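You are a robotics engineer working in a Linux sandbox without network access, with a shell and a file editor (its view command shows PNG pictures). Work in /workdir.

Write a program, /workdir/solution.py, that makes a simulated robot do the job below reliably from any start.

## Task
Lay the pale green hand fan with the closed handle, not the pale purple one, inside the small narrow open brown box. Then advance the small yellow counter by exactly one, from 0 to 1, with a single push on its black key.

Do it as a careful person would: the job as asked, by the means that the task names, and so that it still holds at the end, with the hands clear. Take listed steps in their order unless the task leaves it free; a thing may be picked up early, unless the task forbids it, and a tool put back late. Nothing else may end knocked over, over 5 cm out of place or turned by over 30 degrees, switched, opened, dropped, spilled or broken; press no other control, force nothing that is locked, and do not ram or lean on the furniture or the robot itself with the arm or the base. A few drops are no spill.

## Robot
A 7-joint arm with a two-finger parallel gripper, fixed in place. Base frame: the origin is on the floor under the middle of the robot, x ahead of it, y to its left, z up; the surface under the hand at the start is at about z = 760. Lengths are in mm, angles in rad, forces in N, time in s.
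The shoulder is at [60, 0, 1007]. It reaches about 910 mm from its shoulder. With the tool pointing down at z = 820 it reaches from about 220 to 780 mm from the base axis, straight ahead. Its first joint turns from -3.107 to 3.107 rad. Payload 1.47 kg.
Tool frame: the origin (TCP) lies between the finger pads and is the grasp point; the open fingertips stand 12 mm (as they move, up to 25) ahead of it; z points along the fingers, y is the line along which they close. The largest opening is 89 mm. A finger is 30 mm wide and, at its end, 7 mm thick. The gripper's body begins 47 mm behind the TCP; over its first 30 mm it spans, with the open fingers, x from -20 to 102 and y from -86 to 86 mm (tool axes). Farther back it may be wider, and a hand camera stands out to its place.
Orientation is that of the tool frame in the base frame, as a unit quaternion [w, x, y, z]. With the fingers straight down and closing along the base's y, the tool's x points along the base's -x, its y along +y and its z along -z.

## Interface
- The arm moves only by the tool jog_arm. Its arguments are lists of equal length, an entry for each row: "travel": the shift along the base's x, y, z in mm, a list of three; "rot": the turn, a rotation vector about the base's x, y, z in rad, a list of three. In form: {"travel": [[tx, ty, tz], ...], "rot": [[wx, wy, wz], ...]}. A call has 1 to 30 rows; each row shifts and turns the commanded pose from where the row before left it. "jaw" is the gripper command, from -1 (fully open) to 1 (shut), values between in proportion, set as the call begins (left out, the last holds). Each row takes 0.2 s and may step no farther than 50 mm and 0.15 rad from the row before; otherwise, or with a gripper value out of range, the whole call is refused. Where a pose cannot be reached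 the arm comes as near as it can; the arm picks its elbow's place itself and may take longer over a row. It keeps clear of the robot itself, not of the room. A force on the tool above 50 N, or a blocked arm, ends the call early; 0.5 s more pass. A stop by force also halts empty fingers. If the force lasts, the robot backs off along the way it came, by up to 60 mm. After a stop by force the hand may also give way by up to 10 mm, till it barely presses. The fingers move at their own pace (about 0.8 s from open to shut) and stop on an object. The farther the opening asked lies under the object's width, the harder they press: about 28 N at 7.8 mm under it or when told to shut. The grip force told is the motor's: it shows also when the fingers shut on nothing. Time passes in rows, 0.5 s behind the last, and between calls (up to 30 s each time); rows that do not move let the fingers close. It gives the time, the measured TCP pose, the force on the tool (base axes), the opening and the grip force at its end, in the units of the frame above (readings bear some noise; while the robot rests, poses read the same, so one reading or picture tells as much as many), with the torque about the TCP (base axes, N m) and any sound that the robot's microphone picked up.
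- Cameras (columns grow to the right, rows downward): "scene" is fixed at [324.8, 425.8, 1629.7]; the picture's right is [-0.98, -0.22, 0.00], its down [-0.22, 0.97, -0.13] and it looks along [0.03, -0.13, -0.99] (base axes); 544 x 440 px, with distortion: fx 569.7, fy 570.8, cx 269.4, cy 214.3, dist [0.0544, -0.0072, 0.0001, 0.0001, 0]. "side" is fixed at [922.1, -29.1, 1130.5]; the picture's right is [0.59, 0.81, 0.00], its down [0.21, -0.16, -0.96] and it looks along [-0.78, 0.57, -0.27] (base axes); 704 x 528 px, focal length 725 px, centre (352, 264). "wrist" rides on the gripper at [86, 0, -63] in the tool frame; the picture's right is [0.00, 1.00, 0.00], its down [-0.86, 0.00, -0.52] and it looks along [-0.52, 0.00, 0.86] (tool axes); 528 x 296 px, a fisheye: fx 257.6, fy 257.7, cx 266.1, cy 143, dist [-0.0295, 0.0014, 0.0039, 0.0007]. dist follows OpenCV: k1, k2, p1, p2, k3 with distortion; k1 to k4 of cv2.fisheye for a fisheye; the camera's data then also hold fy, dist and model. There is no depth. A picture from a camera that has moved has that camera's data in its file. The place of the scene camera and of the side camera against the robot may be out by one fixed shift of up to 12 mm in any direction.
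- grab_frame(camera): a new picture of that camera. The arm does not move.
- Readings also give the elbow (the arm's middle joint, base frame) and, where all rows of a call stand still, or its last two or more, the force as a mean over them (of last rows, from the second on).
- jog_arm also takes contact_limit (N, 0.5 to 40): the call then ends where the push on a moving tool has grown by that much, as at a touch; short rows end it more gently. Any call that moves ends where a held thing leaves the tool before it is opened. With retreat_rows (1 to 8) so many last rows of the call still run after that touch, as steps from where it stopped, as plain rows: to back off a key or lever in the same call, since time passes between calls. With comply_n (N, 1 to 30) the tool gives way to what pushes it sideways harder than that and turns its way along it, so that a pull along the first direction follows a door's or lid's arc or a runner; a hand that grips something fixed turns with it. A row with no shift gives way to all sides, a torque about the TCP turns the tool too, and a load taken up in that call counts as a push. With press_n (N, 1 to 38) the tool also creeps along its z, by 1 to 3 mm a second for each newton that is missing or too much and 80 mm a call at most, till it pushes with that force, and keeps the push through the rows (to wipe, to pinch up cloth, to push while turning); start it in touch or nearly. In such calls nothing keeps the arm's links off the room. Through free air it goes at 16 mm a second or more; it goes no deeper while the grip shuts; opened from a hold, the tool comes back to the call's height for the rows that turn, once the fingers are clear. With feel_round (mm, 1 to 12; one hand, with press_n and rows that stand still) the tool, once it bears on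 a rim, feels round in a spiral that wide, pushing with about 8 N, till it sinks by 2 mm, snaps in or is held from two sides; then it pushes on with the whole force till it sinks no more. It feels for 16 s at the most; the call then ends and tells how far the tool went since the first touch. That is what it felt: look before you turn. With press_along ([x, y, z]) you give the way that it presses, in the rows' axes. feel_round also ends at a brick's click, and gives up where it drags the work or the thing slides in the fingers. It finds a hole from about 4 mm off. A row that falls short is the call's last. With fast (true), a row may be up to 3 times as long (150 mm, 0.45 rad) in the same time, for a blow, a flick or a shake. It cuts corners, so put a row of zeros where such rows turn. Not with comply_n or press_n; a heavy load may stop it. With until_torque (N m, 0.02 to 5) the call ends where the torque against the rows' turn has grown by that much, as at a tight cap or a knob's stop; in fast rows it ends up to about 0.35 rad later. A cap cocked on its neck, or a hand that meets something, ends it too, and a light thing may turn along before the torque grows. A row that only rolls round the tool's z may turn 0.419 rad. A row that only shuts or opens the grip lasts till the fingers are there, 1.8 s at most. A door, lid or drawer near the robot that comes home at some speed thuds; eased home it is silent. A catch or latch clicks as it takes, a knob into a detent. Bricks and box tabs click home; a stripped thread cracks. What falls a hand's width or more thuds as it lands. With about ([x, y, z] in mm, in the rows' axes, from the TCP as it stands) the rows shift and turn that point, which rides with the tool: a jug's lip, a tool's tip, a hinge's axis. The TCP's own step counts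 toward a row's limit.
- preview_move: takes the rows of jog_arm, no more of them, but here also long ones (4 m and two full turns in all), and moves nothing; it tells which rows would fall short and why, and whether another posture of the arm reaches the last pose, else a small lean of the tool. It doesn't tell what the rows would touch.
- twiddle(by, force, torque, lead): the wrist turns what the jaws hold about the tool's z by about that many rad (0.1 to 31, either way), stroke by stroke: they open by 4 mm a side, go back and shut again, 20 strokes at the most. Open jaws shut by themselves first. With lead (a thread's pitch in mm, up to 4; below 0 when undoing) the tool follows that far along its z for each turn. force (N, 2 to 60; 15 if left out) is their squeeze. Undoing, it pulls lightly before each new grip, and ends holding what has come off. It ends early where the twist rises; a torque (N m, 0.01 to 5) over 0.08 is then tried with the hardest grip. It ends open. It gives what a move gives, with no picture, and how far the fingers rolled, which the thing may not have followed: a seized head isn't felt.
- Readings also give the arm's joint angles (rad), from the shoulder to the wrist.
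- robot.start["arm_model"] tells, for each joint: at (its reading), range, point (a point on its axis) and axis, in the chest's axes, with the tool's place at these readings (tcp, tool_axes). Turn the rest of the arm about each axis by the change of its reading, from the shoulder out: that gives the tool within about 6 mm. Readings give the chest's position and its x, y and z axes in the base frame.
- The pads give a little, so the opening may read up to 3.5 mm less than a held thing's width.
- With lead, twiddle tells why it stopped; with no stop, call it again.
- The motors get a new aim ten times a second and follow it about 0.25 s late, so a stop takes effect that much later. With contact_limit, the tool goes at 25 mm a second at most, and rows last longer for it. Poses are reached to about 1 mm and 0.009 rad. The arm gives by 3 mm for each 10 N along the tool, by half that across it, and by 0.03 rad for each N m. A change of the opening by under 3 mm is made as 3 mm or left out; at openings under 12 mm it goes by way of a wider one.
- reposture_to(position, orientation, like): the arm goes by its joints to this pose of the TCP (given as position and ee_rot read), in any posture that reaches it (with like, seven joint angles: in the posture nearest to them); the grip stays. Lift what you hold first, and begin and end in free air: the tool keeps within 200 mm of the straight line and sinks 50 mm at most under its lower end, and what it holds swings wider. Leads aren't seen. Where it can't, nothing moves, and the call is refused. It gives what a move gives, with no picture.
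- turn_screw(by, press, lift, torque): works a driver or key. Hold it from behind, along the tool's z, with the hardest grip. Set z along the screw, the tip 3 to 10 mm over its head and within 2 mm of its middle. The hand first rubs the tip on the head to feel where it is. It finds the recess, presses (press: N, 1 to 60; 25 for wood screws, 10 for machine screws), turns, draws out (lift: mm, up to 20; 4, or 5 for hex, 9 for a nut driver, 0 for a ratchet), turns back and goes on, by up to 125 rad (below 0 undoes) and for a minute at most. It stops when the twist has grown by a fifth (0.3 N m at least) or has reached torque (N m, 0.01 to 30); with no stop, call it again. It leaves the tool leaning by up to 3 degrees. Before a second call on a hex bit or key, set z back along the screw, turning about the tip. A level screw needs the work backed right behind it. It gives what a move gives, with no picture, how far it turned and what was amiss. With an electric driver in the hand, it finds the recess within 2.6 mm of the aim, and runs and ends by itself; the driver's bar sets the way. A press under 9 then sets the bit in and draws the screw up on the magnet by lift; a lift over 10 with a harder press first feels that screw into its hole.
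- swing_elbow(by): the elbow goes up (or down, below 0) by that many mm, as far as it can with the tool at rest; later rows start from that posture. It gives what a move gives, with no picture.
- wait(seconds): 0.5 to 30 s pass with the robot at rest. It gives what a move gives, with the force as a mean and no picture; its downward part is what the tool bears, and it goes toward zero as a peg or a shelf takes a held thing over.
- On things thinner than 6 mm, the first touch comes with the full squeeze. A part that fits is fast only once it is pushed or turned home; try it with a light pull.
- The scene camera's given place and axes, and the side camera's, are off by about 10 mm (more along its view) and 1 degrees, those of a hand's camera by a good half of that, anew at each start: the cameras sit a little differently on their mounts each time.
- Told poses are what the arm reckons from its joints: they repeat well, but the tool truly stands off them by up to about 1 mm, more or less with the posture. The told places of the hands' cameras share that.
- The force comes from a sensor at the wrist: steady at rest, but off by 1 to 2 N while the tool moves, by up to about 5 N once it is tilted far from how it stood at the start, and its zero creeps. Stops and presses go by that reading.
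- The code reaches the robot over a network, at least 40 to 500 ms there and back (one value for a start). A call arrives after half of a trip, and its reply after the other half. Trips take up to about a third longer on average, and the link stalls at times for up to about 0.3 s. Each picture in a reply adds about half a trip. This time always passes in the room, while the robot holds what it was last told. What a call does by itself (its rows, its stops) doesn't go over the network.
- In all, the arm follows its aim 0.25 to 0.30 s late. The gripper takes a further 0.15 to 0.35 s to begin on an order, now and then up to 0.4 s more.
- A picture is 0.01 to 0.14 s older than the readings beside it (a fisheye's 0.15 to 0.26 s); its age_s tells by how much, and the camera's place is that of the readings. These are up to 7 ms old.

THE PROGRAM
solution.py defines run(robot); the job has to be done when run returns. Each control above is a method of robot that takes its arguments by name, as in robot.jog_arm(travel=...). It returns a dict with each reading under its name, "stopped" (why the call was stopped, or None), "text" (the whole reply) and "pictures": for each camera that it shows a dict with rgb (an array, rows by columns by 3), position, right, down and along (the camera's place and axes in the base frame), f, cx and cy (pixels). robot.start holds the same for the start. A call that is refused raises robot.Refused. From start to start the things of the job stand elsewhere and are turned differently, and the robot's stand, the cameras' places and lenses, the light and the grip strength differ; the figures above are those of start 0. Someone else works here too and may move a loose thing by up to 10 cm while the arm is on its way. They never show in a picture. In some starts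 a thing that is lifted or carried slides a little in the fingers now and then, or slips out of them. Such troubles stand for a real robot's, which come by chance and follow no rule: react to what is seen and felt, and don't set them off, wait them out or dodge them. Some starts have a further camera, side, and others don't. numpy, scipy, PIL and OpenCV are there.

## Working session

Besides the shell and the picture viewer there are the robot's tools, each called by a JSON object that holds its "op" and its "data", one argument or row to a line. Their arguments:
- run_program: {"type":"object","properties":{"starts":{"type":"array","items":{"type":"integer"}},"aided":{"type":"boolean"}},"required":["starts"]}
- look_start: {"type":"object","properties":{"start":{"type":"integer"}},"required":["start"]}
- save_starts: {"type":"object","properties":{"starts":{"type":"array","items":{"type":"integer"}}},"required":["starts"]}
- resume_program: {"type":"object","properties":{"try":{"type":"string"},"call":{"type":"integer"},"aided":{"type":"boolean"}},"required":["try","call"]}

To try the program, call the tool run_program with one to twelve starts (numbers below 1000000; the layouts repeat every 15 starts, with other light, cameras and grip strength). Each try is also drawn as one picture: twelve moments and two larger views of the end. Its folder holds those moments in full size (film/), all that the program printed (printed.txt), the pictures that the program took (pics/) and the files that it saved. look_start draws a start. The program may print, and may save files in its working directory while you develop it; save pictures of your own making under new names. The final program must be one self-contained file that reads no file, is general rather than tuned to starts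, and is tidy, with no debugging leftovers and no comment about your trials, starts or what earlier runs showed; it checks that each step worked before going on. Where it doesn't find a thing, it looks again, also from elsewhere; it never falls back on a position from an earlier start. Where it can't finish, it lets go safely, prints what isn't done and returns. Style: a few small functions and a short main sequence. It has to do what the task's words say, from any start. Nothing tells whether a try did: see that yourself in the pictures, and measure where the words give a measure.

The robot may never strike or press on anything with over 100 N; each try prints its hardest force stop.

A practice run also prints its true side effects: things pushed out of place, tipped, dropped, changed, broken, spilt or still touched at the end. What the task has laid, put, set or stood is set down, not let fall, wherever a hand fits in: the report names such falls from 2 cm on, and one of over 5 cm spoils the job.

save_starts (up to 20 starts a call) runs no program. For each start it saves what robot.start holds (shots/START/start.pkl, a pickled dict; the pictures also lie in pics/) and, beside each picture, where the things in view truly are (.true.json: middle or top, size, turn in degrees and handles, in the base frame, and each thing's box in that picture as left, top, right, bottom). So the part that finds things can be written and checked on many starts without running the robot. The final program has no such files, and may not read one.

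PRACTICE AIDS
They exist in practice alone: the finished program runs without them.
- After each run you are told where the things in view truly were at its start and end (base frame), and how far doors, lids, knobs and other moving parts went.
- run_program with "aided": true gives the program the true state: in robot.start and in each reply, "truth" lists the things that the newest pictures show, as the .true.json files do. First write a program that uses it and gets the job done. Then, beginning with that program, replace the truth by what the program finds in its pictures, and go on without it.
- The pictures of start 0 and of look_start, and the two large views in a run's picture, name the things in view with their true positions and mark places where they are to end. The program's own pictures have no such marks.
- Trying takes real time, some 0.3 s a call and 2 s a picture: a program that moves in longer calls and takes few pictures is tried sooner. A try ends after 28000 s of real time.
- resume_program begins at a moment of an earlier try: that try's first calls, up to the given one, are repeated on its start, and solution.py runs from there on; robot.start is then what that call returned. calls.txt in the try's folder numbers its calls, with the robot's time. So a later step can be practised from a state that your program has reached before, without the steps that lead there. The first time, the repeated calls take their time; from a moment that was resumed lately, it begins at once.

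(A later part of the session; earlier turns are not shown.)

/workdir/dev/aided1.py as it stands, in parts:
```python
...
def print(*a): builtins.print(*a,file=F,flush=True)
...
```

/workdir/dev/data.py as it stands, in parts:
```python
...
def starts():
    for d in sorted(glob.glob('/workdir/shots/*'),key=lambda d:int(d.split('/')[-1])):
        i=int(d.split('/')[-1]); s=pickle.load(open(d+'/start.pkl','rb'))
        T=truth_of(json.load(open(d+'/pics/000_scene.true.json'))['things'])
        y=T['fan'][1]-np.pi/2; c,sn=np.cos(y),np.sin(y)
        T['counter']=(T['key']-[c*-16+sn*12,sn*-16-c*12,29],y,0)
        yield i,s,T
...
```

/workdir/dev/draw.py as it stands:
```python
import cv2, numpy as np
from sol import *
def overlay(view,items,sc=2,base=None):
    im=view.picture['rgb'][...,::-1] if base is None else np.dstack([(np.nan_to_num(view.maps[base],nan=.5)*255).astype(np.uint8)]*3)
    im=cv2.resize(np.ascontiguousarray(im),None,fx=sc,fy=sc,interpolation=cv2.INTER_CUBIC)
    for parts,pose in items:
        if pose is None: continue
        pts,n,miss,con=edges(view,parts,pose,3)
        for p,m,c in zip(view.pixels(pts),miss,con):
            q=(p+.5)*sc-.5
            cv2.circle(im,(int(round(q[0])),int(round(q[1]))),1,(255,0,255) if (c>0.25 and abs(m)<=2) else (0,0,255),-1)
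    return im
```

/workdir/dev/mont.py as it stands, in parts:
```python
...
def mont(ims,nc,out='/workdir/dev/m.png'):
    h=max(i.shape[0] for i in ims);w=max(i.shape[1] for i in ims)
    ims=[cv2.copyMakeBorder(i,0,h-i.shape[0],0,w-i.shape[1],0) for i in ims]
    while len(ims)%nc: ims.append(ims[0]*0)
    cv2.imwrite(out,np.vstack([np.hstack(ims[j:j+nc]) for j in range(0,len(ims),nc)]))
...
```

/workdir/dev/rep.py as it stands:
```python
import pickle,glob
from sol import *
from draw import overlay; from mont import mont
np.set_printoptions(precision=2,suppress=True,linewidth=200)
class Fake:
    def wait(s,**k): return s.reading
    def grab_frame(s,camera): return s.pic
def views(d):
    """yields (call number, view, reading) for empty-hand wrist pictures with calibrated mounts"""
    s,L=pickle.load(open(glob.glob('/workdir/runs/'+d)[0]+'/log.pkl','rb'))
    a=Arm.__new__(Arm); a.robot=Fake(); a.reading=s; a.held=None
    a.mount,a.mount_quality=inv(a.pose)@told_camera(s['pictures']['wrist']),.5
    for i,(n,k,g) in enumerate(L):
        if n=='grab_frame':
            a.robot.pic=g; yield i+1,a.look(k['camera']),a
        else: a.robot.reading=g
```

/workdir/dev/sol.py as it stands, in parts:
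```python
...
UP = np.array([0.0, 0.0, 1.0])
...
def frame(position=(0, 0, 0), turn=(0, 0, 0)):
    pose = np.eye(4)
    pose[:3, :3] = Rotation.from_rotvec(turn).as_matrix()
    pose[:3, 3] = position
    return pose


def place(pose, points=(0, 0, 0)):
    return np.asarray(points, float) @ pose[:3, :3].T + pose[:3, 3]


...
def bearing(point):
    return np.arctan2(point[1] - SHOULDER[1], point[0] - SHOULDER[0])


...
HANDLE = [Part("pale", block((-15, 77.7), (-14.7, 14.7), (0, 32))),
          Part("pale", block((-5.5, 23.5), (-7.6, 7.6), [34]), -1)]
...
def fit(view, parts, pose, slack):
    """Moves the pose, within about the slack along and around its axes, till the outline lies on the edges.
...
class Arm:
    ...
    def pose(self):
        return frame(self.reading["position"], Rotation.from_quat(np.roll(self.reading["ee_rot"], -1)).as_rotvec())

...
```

View /workdir/dev/m.png

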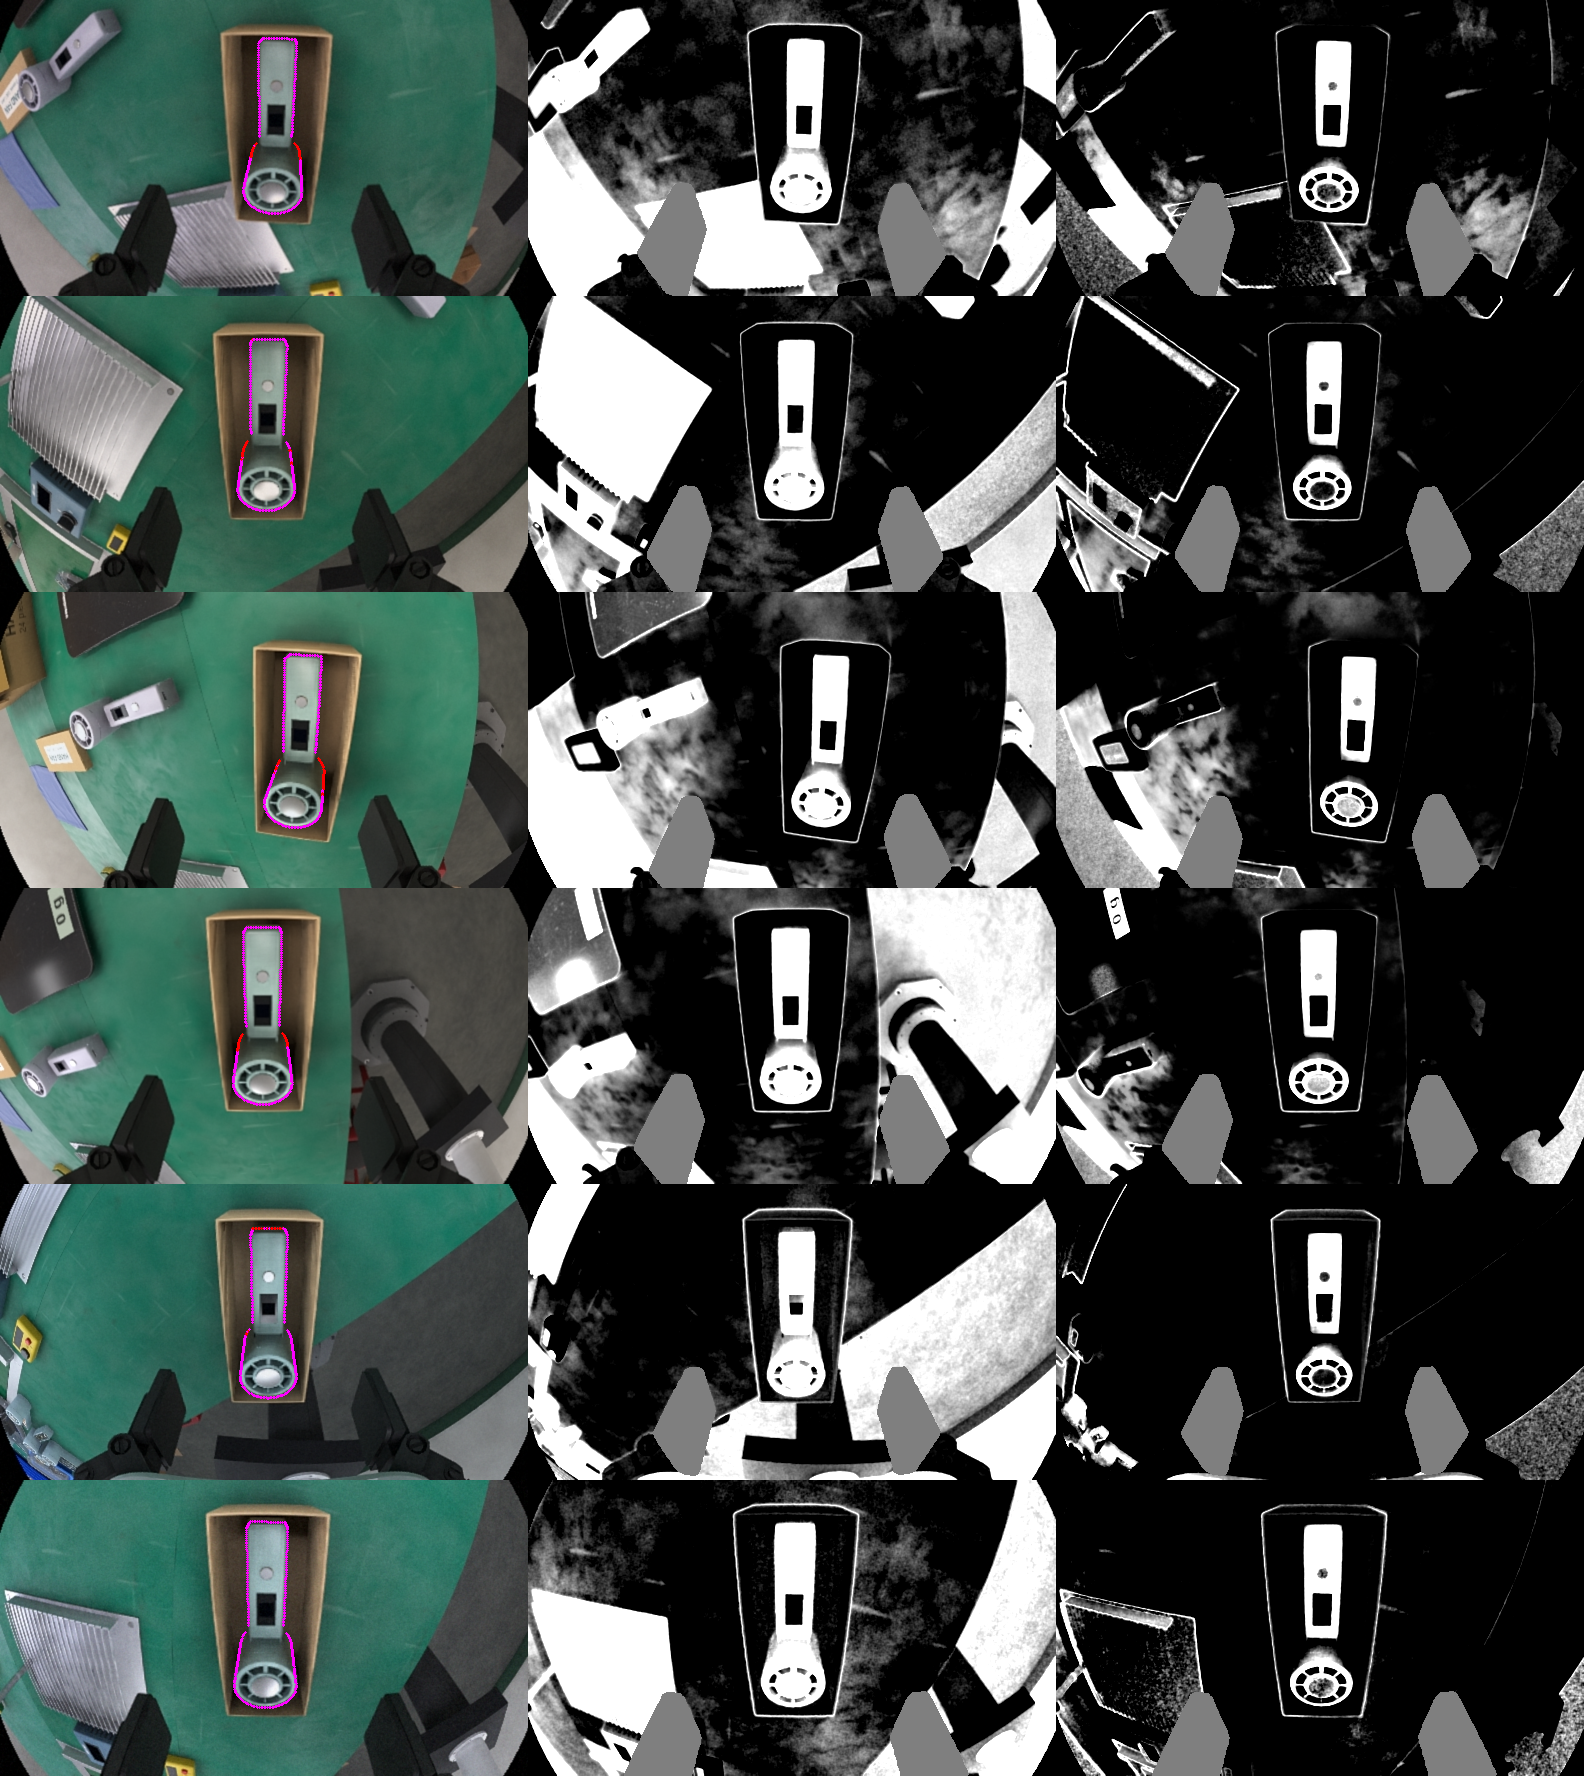

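```bash
cd /workdir/dev; python -c "
from rep import *
from data import starts
J=np.array([s['joint angles']+[bearing(s['position']),i] for i,s,T in starts()])
print(np.percentile(J,[0,5,50,95,100],axis=0))
print(J[np.argsort(-abs(J[:,2]))[:14]])
for d in sorted(glob.glob('/workdir/runs/012*')):
    s,L=pickle.load(open(d+'/log.pkl','rb')); A=np.array([g['joint angles'] for n,k,g in L if n=='jog_arm']); E=np.array([g['elbow'] for n,k,g in L if n=='jog_arm'])
    print(d[-3:],s['joint angles'][2],A[:,2].min(),A[:,2].max(),'J2',A[:,1].min(),A[:,1].max(),'J7',A[:,6].min(),A[:,6].max(),'elbow z',E[:,2].min())
print(s['text'][-600:])
"; grep -E "LEFT|left the|held|green fan" ../runs/012_start105/trace.txt | cut -c1-170;  grep -E "left the|held|green fan" ../runs/012_start111/trace.txt | cut -c1-170
```

```text
[[-1.92 -1.14 -1.2   1.52 -0.96  1.22 -2.88 -0.48  0.  ]
 [-0.77 -0.92 -0.95  1.67 -0.62  1.24 -2.62 -0.23  4.7 ]
 [ 1.15 -0.28  0.01  1.99  0.    1.43 -2.26  0.69 47.  ]
 [ 1.48  0.06  0.28  2.21  0.08  1.7   2.36  1.43 89.3 ]
 [ 1.72  0.12  1.28  2.4   0.84  1.93  2.81  1.51 94.  ]]
[[-1.92 -0.89  1.28  1.81  0.84  1.64  2.43 -0.08 68.  ]
 [ 1.72 -1.05 -1.2   1.89 -0.96  1.71 -2.53 -0.11 41.  ]
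 [ 1.59 -0.65 -1.02  1.99 -0.54  1.53 -2.44  0.23 43.  ]
 [ 1.54 -0.5  -0.99  2.13 -0.43  1.32 -2.42  0.35 31.  ]
 [ 1.27 -0.93 -0.98  2.14 -0.73  1.62 -2.65 -0.18 61.  ]
 [ 1.58 -0.68 -0.97  2.16 -0.55  1.44 -2.33  0.32 17.  ]
 [ 1.39 -0.8  -0.95  2.13 -0.62  1.55 -2.51  0.05 86.  ]
 [-1.66 -0.76  0.94  1.96  0.59  1.67  2.33 -0.25 14.  ]
 [ 1.38 -0.8  -0.93  2.13 -0.61  1.57 -2.51  0.05 36.  ]
 [ 1.07 -0.45 -0.92  2.15 -0.37  1.3  -2.83 -0.01 46.  ]
 [ 1.38 -0.73 -0.89  1.95 -0.55  1.69 -2.57  0.03 21.  ]
 [ 1.48 -0.47 -0.87  2.1  -0.36  1.37 -2.4   0.42 18.  ]
 [ 1.43 -1.06 -0.85  2.21 -0.73  1.74 -2.37  0.01 81.  ]
 [ 1.42 -0.79 -0.85  2.09 -0.57  1.63 -2.43  0.14 15.  ]]
100 -0.01 -0.468 -0.01 J2 -0.375 1.014 J7 -2.105 0.796 elbow z 1118.0
101 -0.661 -0.812 -0.583 J2 -0.314 1.223 J7 -2.716 1.299 elbow z 1070.9
102 -1.068 -2.32 -1.068 J2 -1.288 -0.681 J7 -2.522 0.311 elbow z 1088.2
103 0.024 -0.328 0.024 J2 -0.386 0.787 J7 -1.957 0.517 elbow z 1178.0
104 -0.565 -0.801 -0.565 J2 -0.59 1.269 J7 -2.379 0.983 elbow z 1057.9
105 0.024 -0.051 0.152 J2 -0.374 0.852 J7 -1.998 0.33 elbow z 1161.2
106 0.019 -0.578 0.021 J2 -0.195 1.019 J7 -1.904 0.833 elbow z 1116.0
107 0.264 0.264 0.686 J2 -0.305 0.904 J7 -0.616 2.784 elbow z 1154.9
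108 0.005 -0.258 0.049 J2 -0.328 1.018 J7 -1.574 1.522 elbow z 1116.0
109 -0.019 -0.323 0.056 J2 -0.284 0.869 J7 -2.018 0.202 elbow z 1156.0
110 -0.012 -0.595 0.023 J2 -0.419 1.0 J7 -1.852 0.771 elbow z 1126.9
111 0.014 -0.168 0.066 J2 -0.117 0.787 J7 -2.314 0.024 elbow z 1175.8
t: 0.0
position: [359.8, 326.8, 1090.0]
ee_rot: [0.0, 0.0, 1.0, 0.0]
contact_force: [0.0, 0.0, 0.0]
torque: [0.0, 0.0, 0.0]
opening: 88.8
grip_force: 0.0
joint angles: [0.813, -0.117, 0.014, 1.817, 0.002, 1.442, -2.314]
elbow: [72.0, 14.2, 1304.0]
chest position: [0.0, 0.1, 1007.0]
chest axes: [[1.0, 0.0004, 0.0], [-0.0004, 1.0, 0.0], [0.0, 0.0, 1.0]]
   locate green fan ([542.3, 391.4, 759.8], 45.1) [0.74] all [1.0, 0.74, 0.55, 0.48, 0.47] 0.9
   locate green fan ([532.4, 390.0, 759.9], 45.2) [1.0] all [1.0, 0.44, 0.39, 0.27, 0.19] 0.1
   locate green fan ([532.2, 390.6, 759.0], 45.2) [0.96] all [0.96, 0.96, 0.48, 0.43, 0.43] 0.3
   locate green fan ([531.2, 390.0, 758.4], 45.1) [0.96] all [0.96, 0.96, 0.68, 0.51, 0.27] 0.2
14 jog_arm 3 {} 21.9 [530.6, 389.4, 897.6] [0.1, -0.1, 0.1] 0.0 {'stopped': 'stopped in row 3: the held thing left the tool; the commanded pose is now the measured one', 
   locate green fan ([523.2, 392.8, 758.9], 37.6) [1.0] all [1.0, 0.45, 0.38, 0.28, 0.22] 0.2
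   locate green fan ([523.4, 393.7, 758.9], 37.7) [0.93] all [0.93, 0.93, 0.57, 0.55, 0.4] 0.3
   locate green fan ([522.2, 393.2, 758.3], 37.6) [0.95] all [0.95, 0.95, 0.52, 0.33, 0.26] 0.4
29 jog_arm 3 {} 41.2 [521.8, 392.7, 897.1] [-0.3, -0.5, 0.5] 0.0 {'stopped': 'stopped in row 3: the held thing left the tool; the commanded pose is now the measured one',
   locate green fan ([524.9, 394.3, 759.1], 40.8) [0.98] all [0.98, 0.47, 0.41, 0.26, 0.2] 0.2
   locate green fan ([524.3, 395.0, 758.8], 40.3) [0.94] all [0.94, 0.94, 0.61, 0.57, 0.55] 0.3
   locate green fan ([523.6, 394.8, 758.4], 40.4) [0.94] all [0.94, 0.94, 0.69, 0.5, 0.26] 0.2
44 jog_arm 3 {} 61.3 [523.6, 394.3, 899.1] [0.4, -0.3, 0.3] 0.0 {'stopped': 'stopped in row 3: the held thing left the tool; the commanded pose is now the measured one', 
   locate green fan ([529.0, 395.3, 758.5], 39.8) [0.99] all [0.99, 0.55, 0.49, 0.42, 0.37] 0.2
   locate green fan ([528.9, 395.6, 759.2], 39.3) [0.95] all [0.95, 0.95, 0.64, 0.6, 0.55] 0.3
   locate green fan ([528.7, 394.9, 758.4], 39.4) [0.94] all [0.94, 0.94, 0.64, 0.48, 0.42] 0.2
   held [-0.6, -0.2, 14.0] [0.0, 0.1, -0.2] [0.74, 0.74, 0.72]
   locate green fan ([370.1, 406.8, 759.3], 35.5) [0.95] all [0.95, 0.76, 0.62, 0.43, 0.37] 0.3
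   locate green fan ([516.7, 389.2, 760.3], 44.1) [0.78] all [0.78, 0.5, 0.49, 0.48, 0.43] 1.4
   locate green fan None [] all [0.46, 0.43, 0.17, 0.16, 0.15] 0.1
   locate green fan ([529.9, 389.2, 759.2], 44.9) [1.0] all [1.0, 1.0, 0.54, 0.54, 0.47] 0.3
   locate green fan ([529.9, 388.8, 758.7], 44.6) [1.0] all [1.0, 1.0, 0.73, 0.72, 0.63] 0.2
15 jog_arm 6 {} 21.8 [528.9, 388.0, 896.7] [0.1, 0.1, -0.2] 0.0 {'stopped': 'stopped in row 1: the held thing left the tool; the commanded pose is now the measured one', 
   locate green fan None [] all [0.4, 0.37, 0.22, 0.19, 0.17] 0.1
   locate green fan ([528.8, 389.7, 759.3], 52.3) [1.0] all [1.0, 1.0, 0.6, 0.59, 0.47] 0.3
   locate green fan ([528.6, 389.6, 758.8], 52.3) [1.0] all [1.0, 1.0, 0.65, 0.62, 0.42] 0.2
   held [1.0, 0.1, 14.4] [-0.3, -0.2, 0.3] [0.82, 0.82, 0.82]
   locate green fan ([544.3, 180.2, 759.8], 82.0) [0.96] all [0.96, 0.96, 0.51, 0.51, 0.49] 0.3
```

```bash
cd /workdir/dev; python -c "
from rep import *
ims=[]
for d in sorted(glob.glob('/workdir/runs/012*')):
    s,L=pickle.load(open(d+'/log.pkl','rb'))
    print(d[-3:],[(g['opening'],g['grip_force'],g['position'][2]) for n,k,g in L if k.get('jaw')==1 and g['opening']>5])
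    if d[-3:] in('109','110','111'):
        for i,(n,k,g) in enumerate(L):
            if n=='grab_frame' and 20<L[i-1][2]['opening']<31: ims.append(np.ascontiguousarray(g['pictures']['wrist']['rgb'][...,::-1]))
mont(ims,3)
s,L=pickle.load(open('/workdir/runs/012_start105/log.pkl','rb')); print(L[13][2]['text'])
"
```

```text
100 [(28.8, 27.5, 805.3)]
101 [(28.8, 28.3, 805.0)]
102 []
103 [(29.1, 24.9, 804.7)]
104 [(28.9, 28.1, 804.7)]
105 [(28.9, 27.8, 804.8), (28.9, 27.7, 805.2), (28.9, 27.5, 805.1), (29.3, 28.4, 805.0)]
106 [(29.2, 28.1, 805.3)]
107 [(28.8, 28.4, 805.2)]
108 [(28.8, 27.4, 805.5)]
109 [(29.1, 28.2, 804.4)]
110 [(29.1, 28.0, 804.9)]
111 [(29.1, 20.1, 804.3), (28.8, 19.8, 805.7)]
t: 21.9
position: [530.6, 389.4, 897.6]
ee_rot: [0.0, 0.924, 0.383, 0.001]
contact_force: [0.1, -0.1, 0.1]
torque: [0.01, 0.04, -0.01]
opening: 0.0
grip_force: 22.4
joint angles: [0.717, 0.534, -0.035, 1.511, 0.021, 1.093, -0.106]
elbow: [207.9, 127.1, 1231.9]
joints allow a turn about the tool's z of: [3.491, -3.142]
chest position: [-0.1, 0.0, 1006.9]
chest axes: [[1.0, 0.0, 0.0], [0.0, 1.0, 0.0], [0.0, 0.0, 1.0]]
stopped in row 3: the held thing left the tool; the commanded pose is now the measured one
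```

View /workdir/dev/m.png

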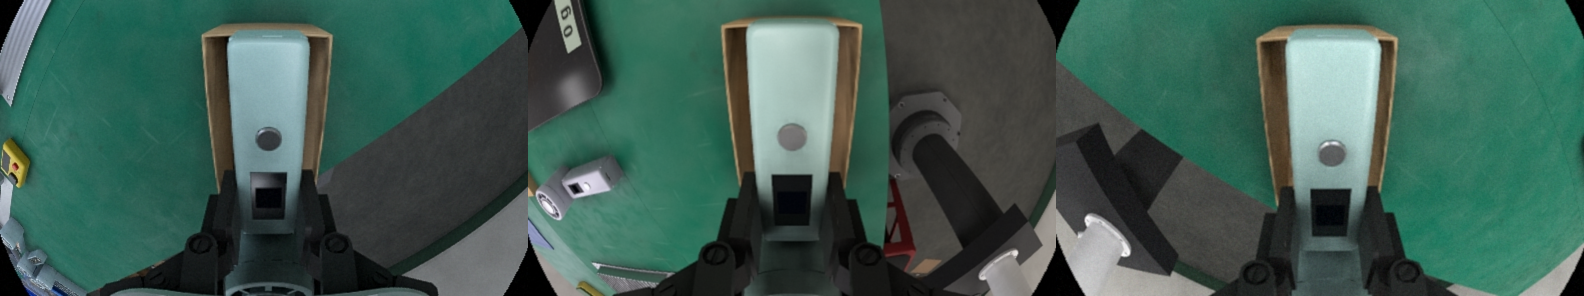

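```bash
cd /workdir/dev; cat > t7.py <<'EOF'
from rep import *
import sys
ims=[]
for d in sorted(glob.glob('/workdir/runs/01[12]*')):
    for i,v,a in views(d.split('/')[-1]):
        if 20<a.reading['opening']<31:
            H=frame((0,0,45),(np.pi,0,0)); out=[]
            for sl in (0,-12,12):
                P,q=fit(v,HANDLE,a.pose@H@frame((sl,0,0)),(10,1,3,.01,.1,.01)); h=inv(a.pose)@P
                out.append(np.r_[place(h,32*UP)[[0,2]],np.degrees(Rotation.from_matrix((h@frame(turn=(np.pi,0,0)))[:3,:3]).as_rotvec()[1]),q])
                if d[-3:] in('109','110') and sl>=0: ims.append(overlay(v,[(HANDLE,P)],3)[:,500:1100])
            print(d[-3:],place(a.mount).round(1),*out)
mont(ims,4)
EOF
python t7.py
```

```text
rt0 [ 91.5  -3.1 -58. ] [ 0.88 14.54 -0.64  0.82] [ 0.9  14.49 -0.71  0.82] [ 7.96  9.79 -6.67  0.69]
t14 [ 89.9  -0.2 -57.5] [-0.18 12.72 -0.38  0.81] [-0.19 12.74 -0.41  0.81] [-0.17 12.77 -0.38  0.81]
t15 [ 87.8  -5.1 -66.7] [-0.06 13.48 -0.53  0.82] [-0.04 13.48 -0.54  0.83] [-0.06 13.5  -0.49  0.83]
100 [ 84.8  -0.8 -50. ] [ 0.67 13.54 -1.55  0.74] [ 0.65 13.63 -1.49  0.74] [ 0.65 13.65 -1.43  0.74]
101 [ 85.4   1.2 -68.6] [-1.05 14.1   0.16  0.8 ] [-1.02 14.18 -0.01  0.8 ] [ 1.84  9.84 -5.65  0.74]
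103 [ 90.3  -0.3 -69.4] [-0.15 14.74 -0.1   0.65] [-0.13 14.62 -0.22  0.69] [ 0.02 14.27 -0.46  0.73]
104 [ 92.4  -2.6 -63.2] [ 0.12 13.09 -0.99  0.82] [ 0.16 13.04 -1.05  0.82] [ 0.17 13.   -1.1   0.81]
105 [ 84.   -1.3 -69.3] [-0.62 13.98  0.01  0.74] [-0.63 13.99  0.12  0.74] [ 2.43 11.61 -3.29  0.72]
106 [ 87.7   1.7 -60.1] [-0.1  13.58 -0.02  0.82] [-0.09 13.62 -0.06  0.82] [-0.11 13.65  0.01  0.82]
107 [ 90.3   1.2 -62.3] [ 0.42 13.86  0.1   0.82] [ 0.45 13.81  0.06  0.82] [ 0.41 13.87  0.15  0.82]
108 [ 88.   -1.9 -67.2] [-0.93 14.25  0.14  0.84] [-0.89 14.16 -0.    0.84] [-0.94 14.24  0.16  0.84]
109 [ 90.2  -0.9 -74.6] [ 0.83 12.66 -0.27  0.75] [ 0.85 12.55 -0.41  0.75] [ 6.85  7.45 -6.74  0.77]
110 [ 84.6   1.  -65.1] [ 0.79 12.8  -1.58  0.73] [ 0.83 12.75 -1.75  0.73] [ 3.95  8.96 -6.96  0.84]
111 [ 89.3  -2.8 -61.2] [ 1.04 14.34 -0.26  0.82] [ 1.07 14.29 -0.33  0.82] [ 5.76 11.08 -4.46  0.71]
```

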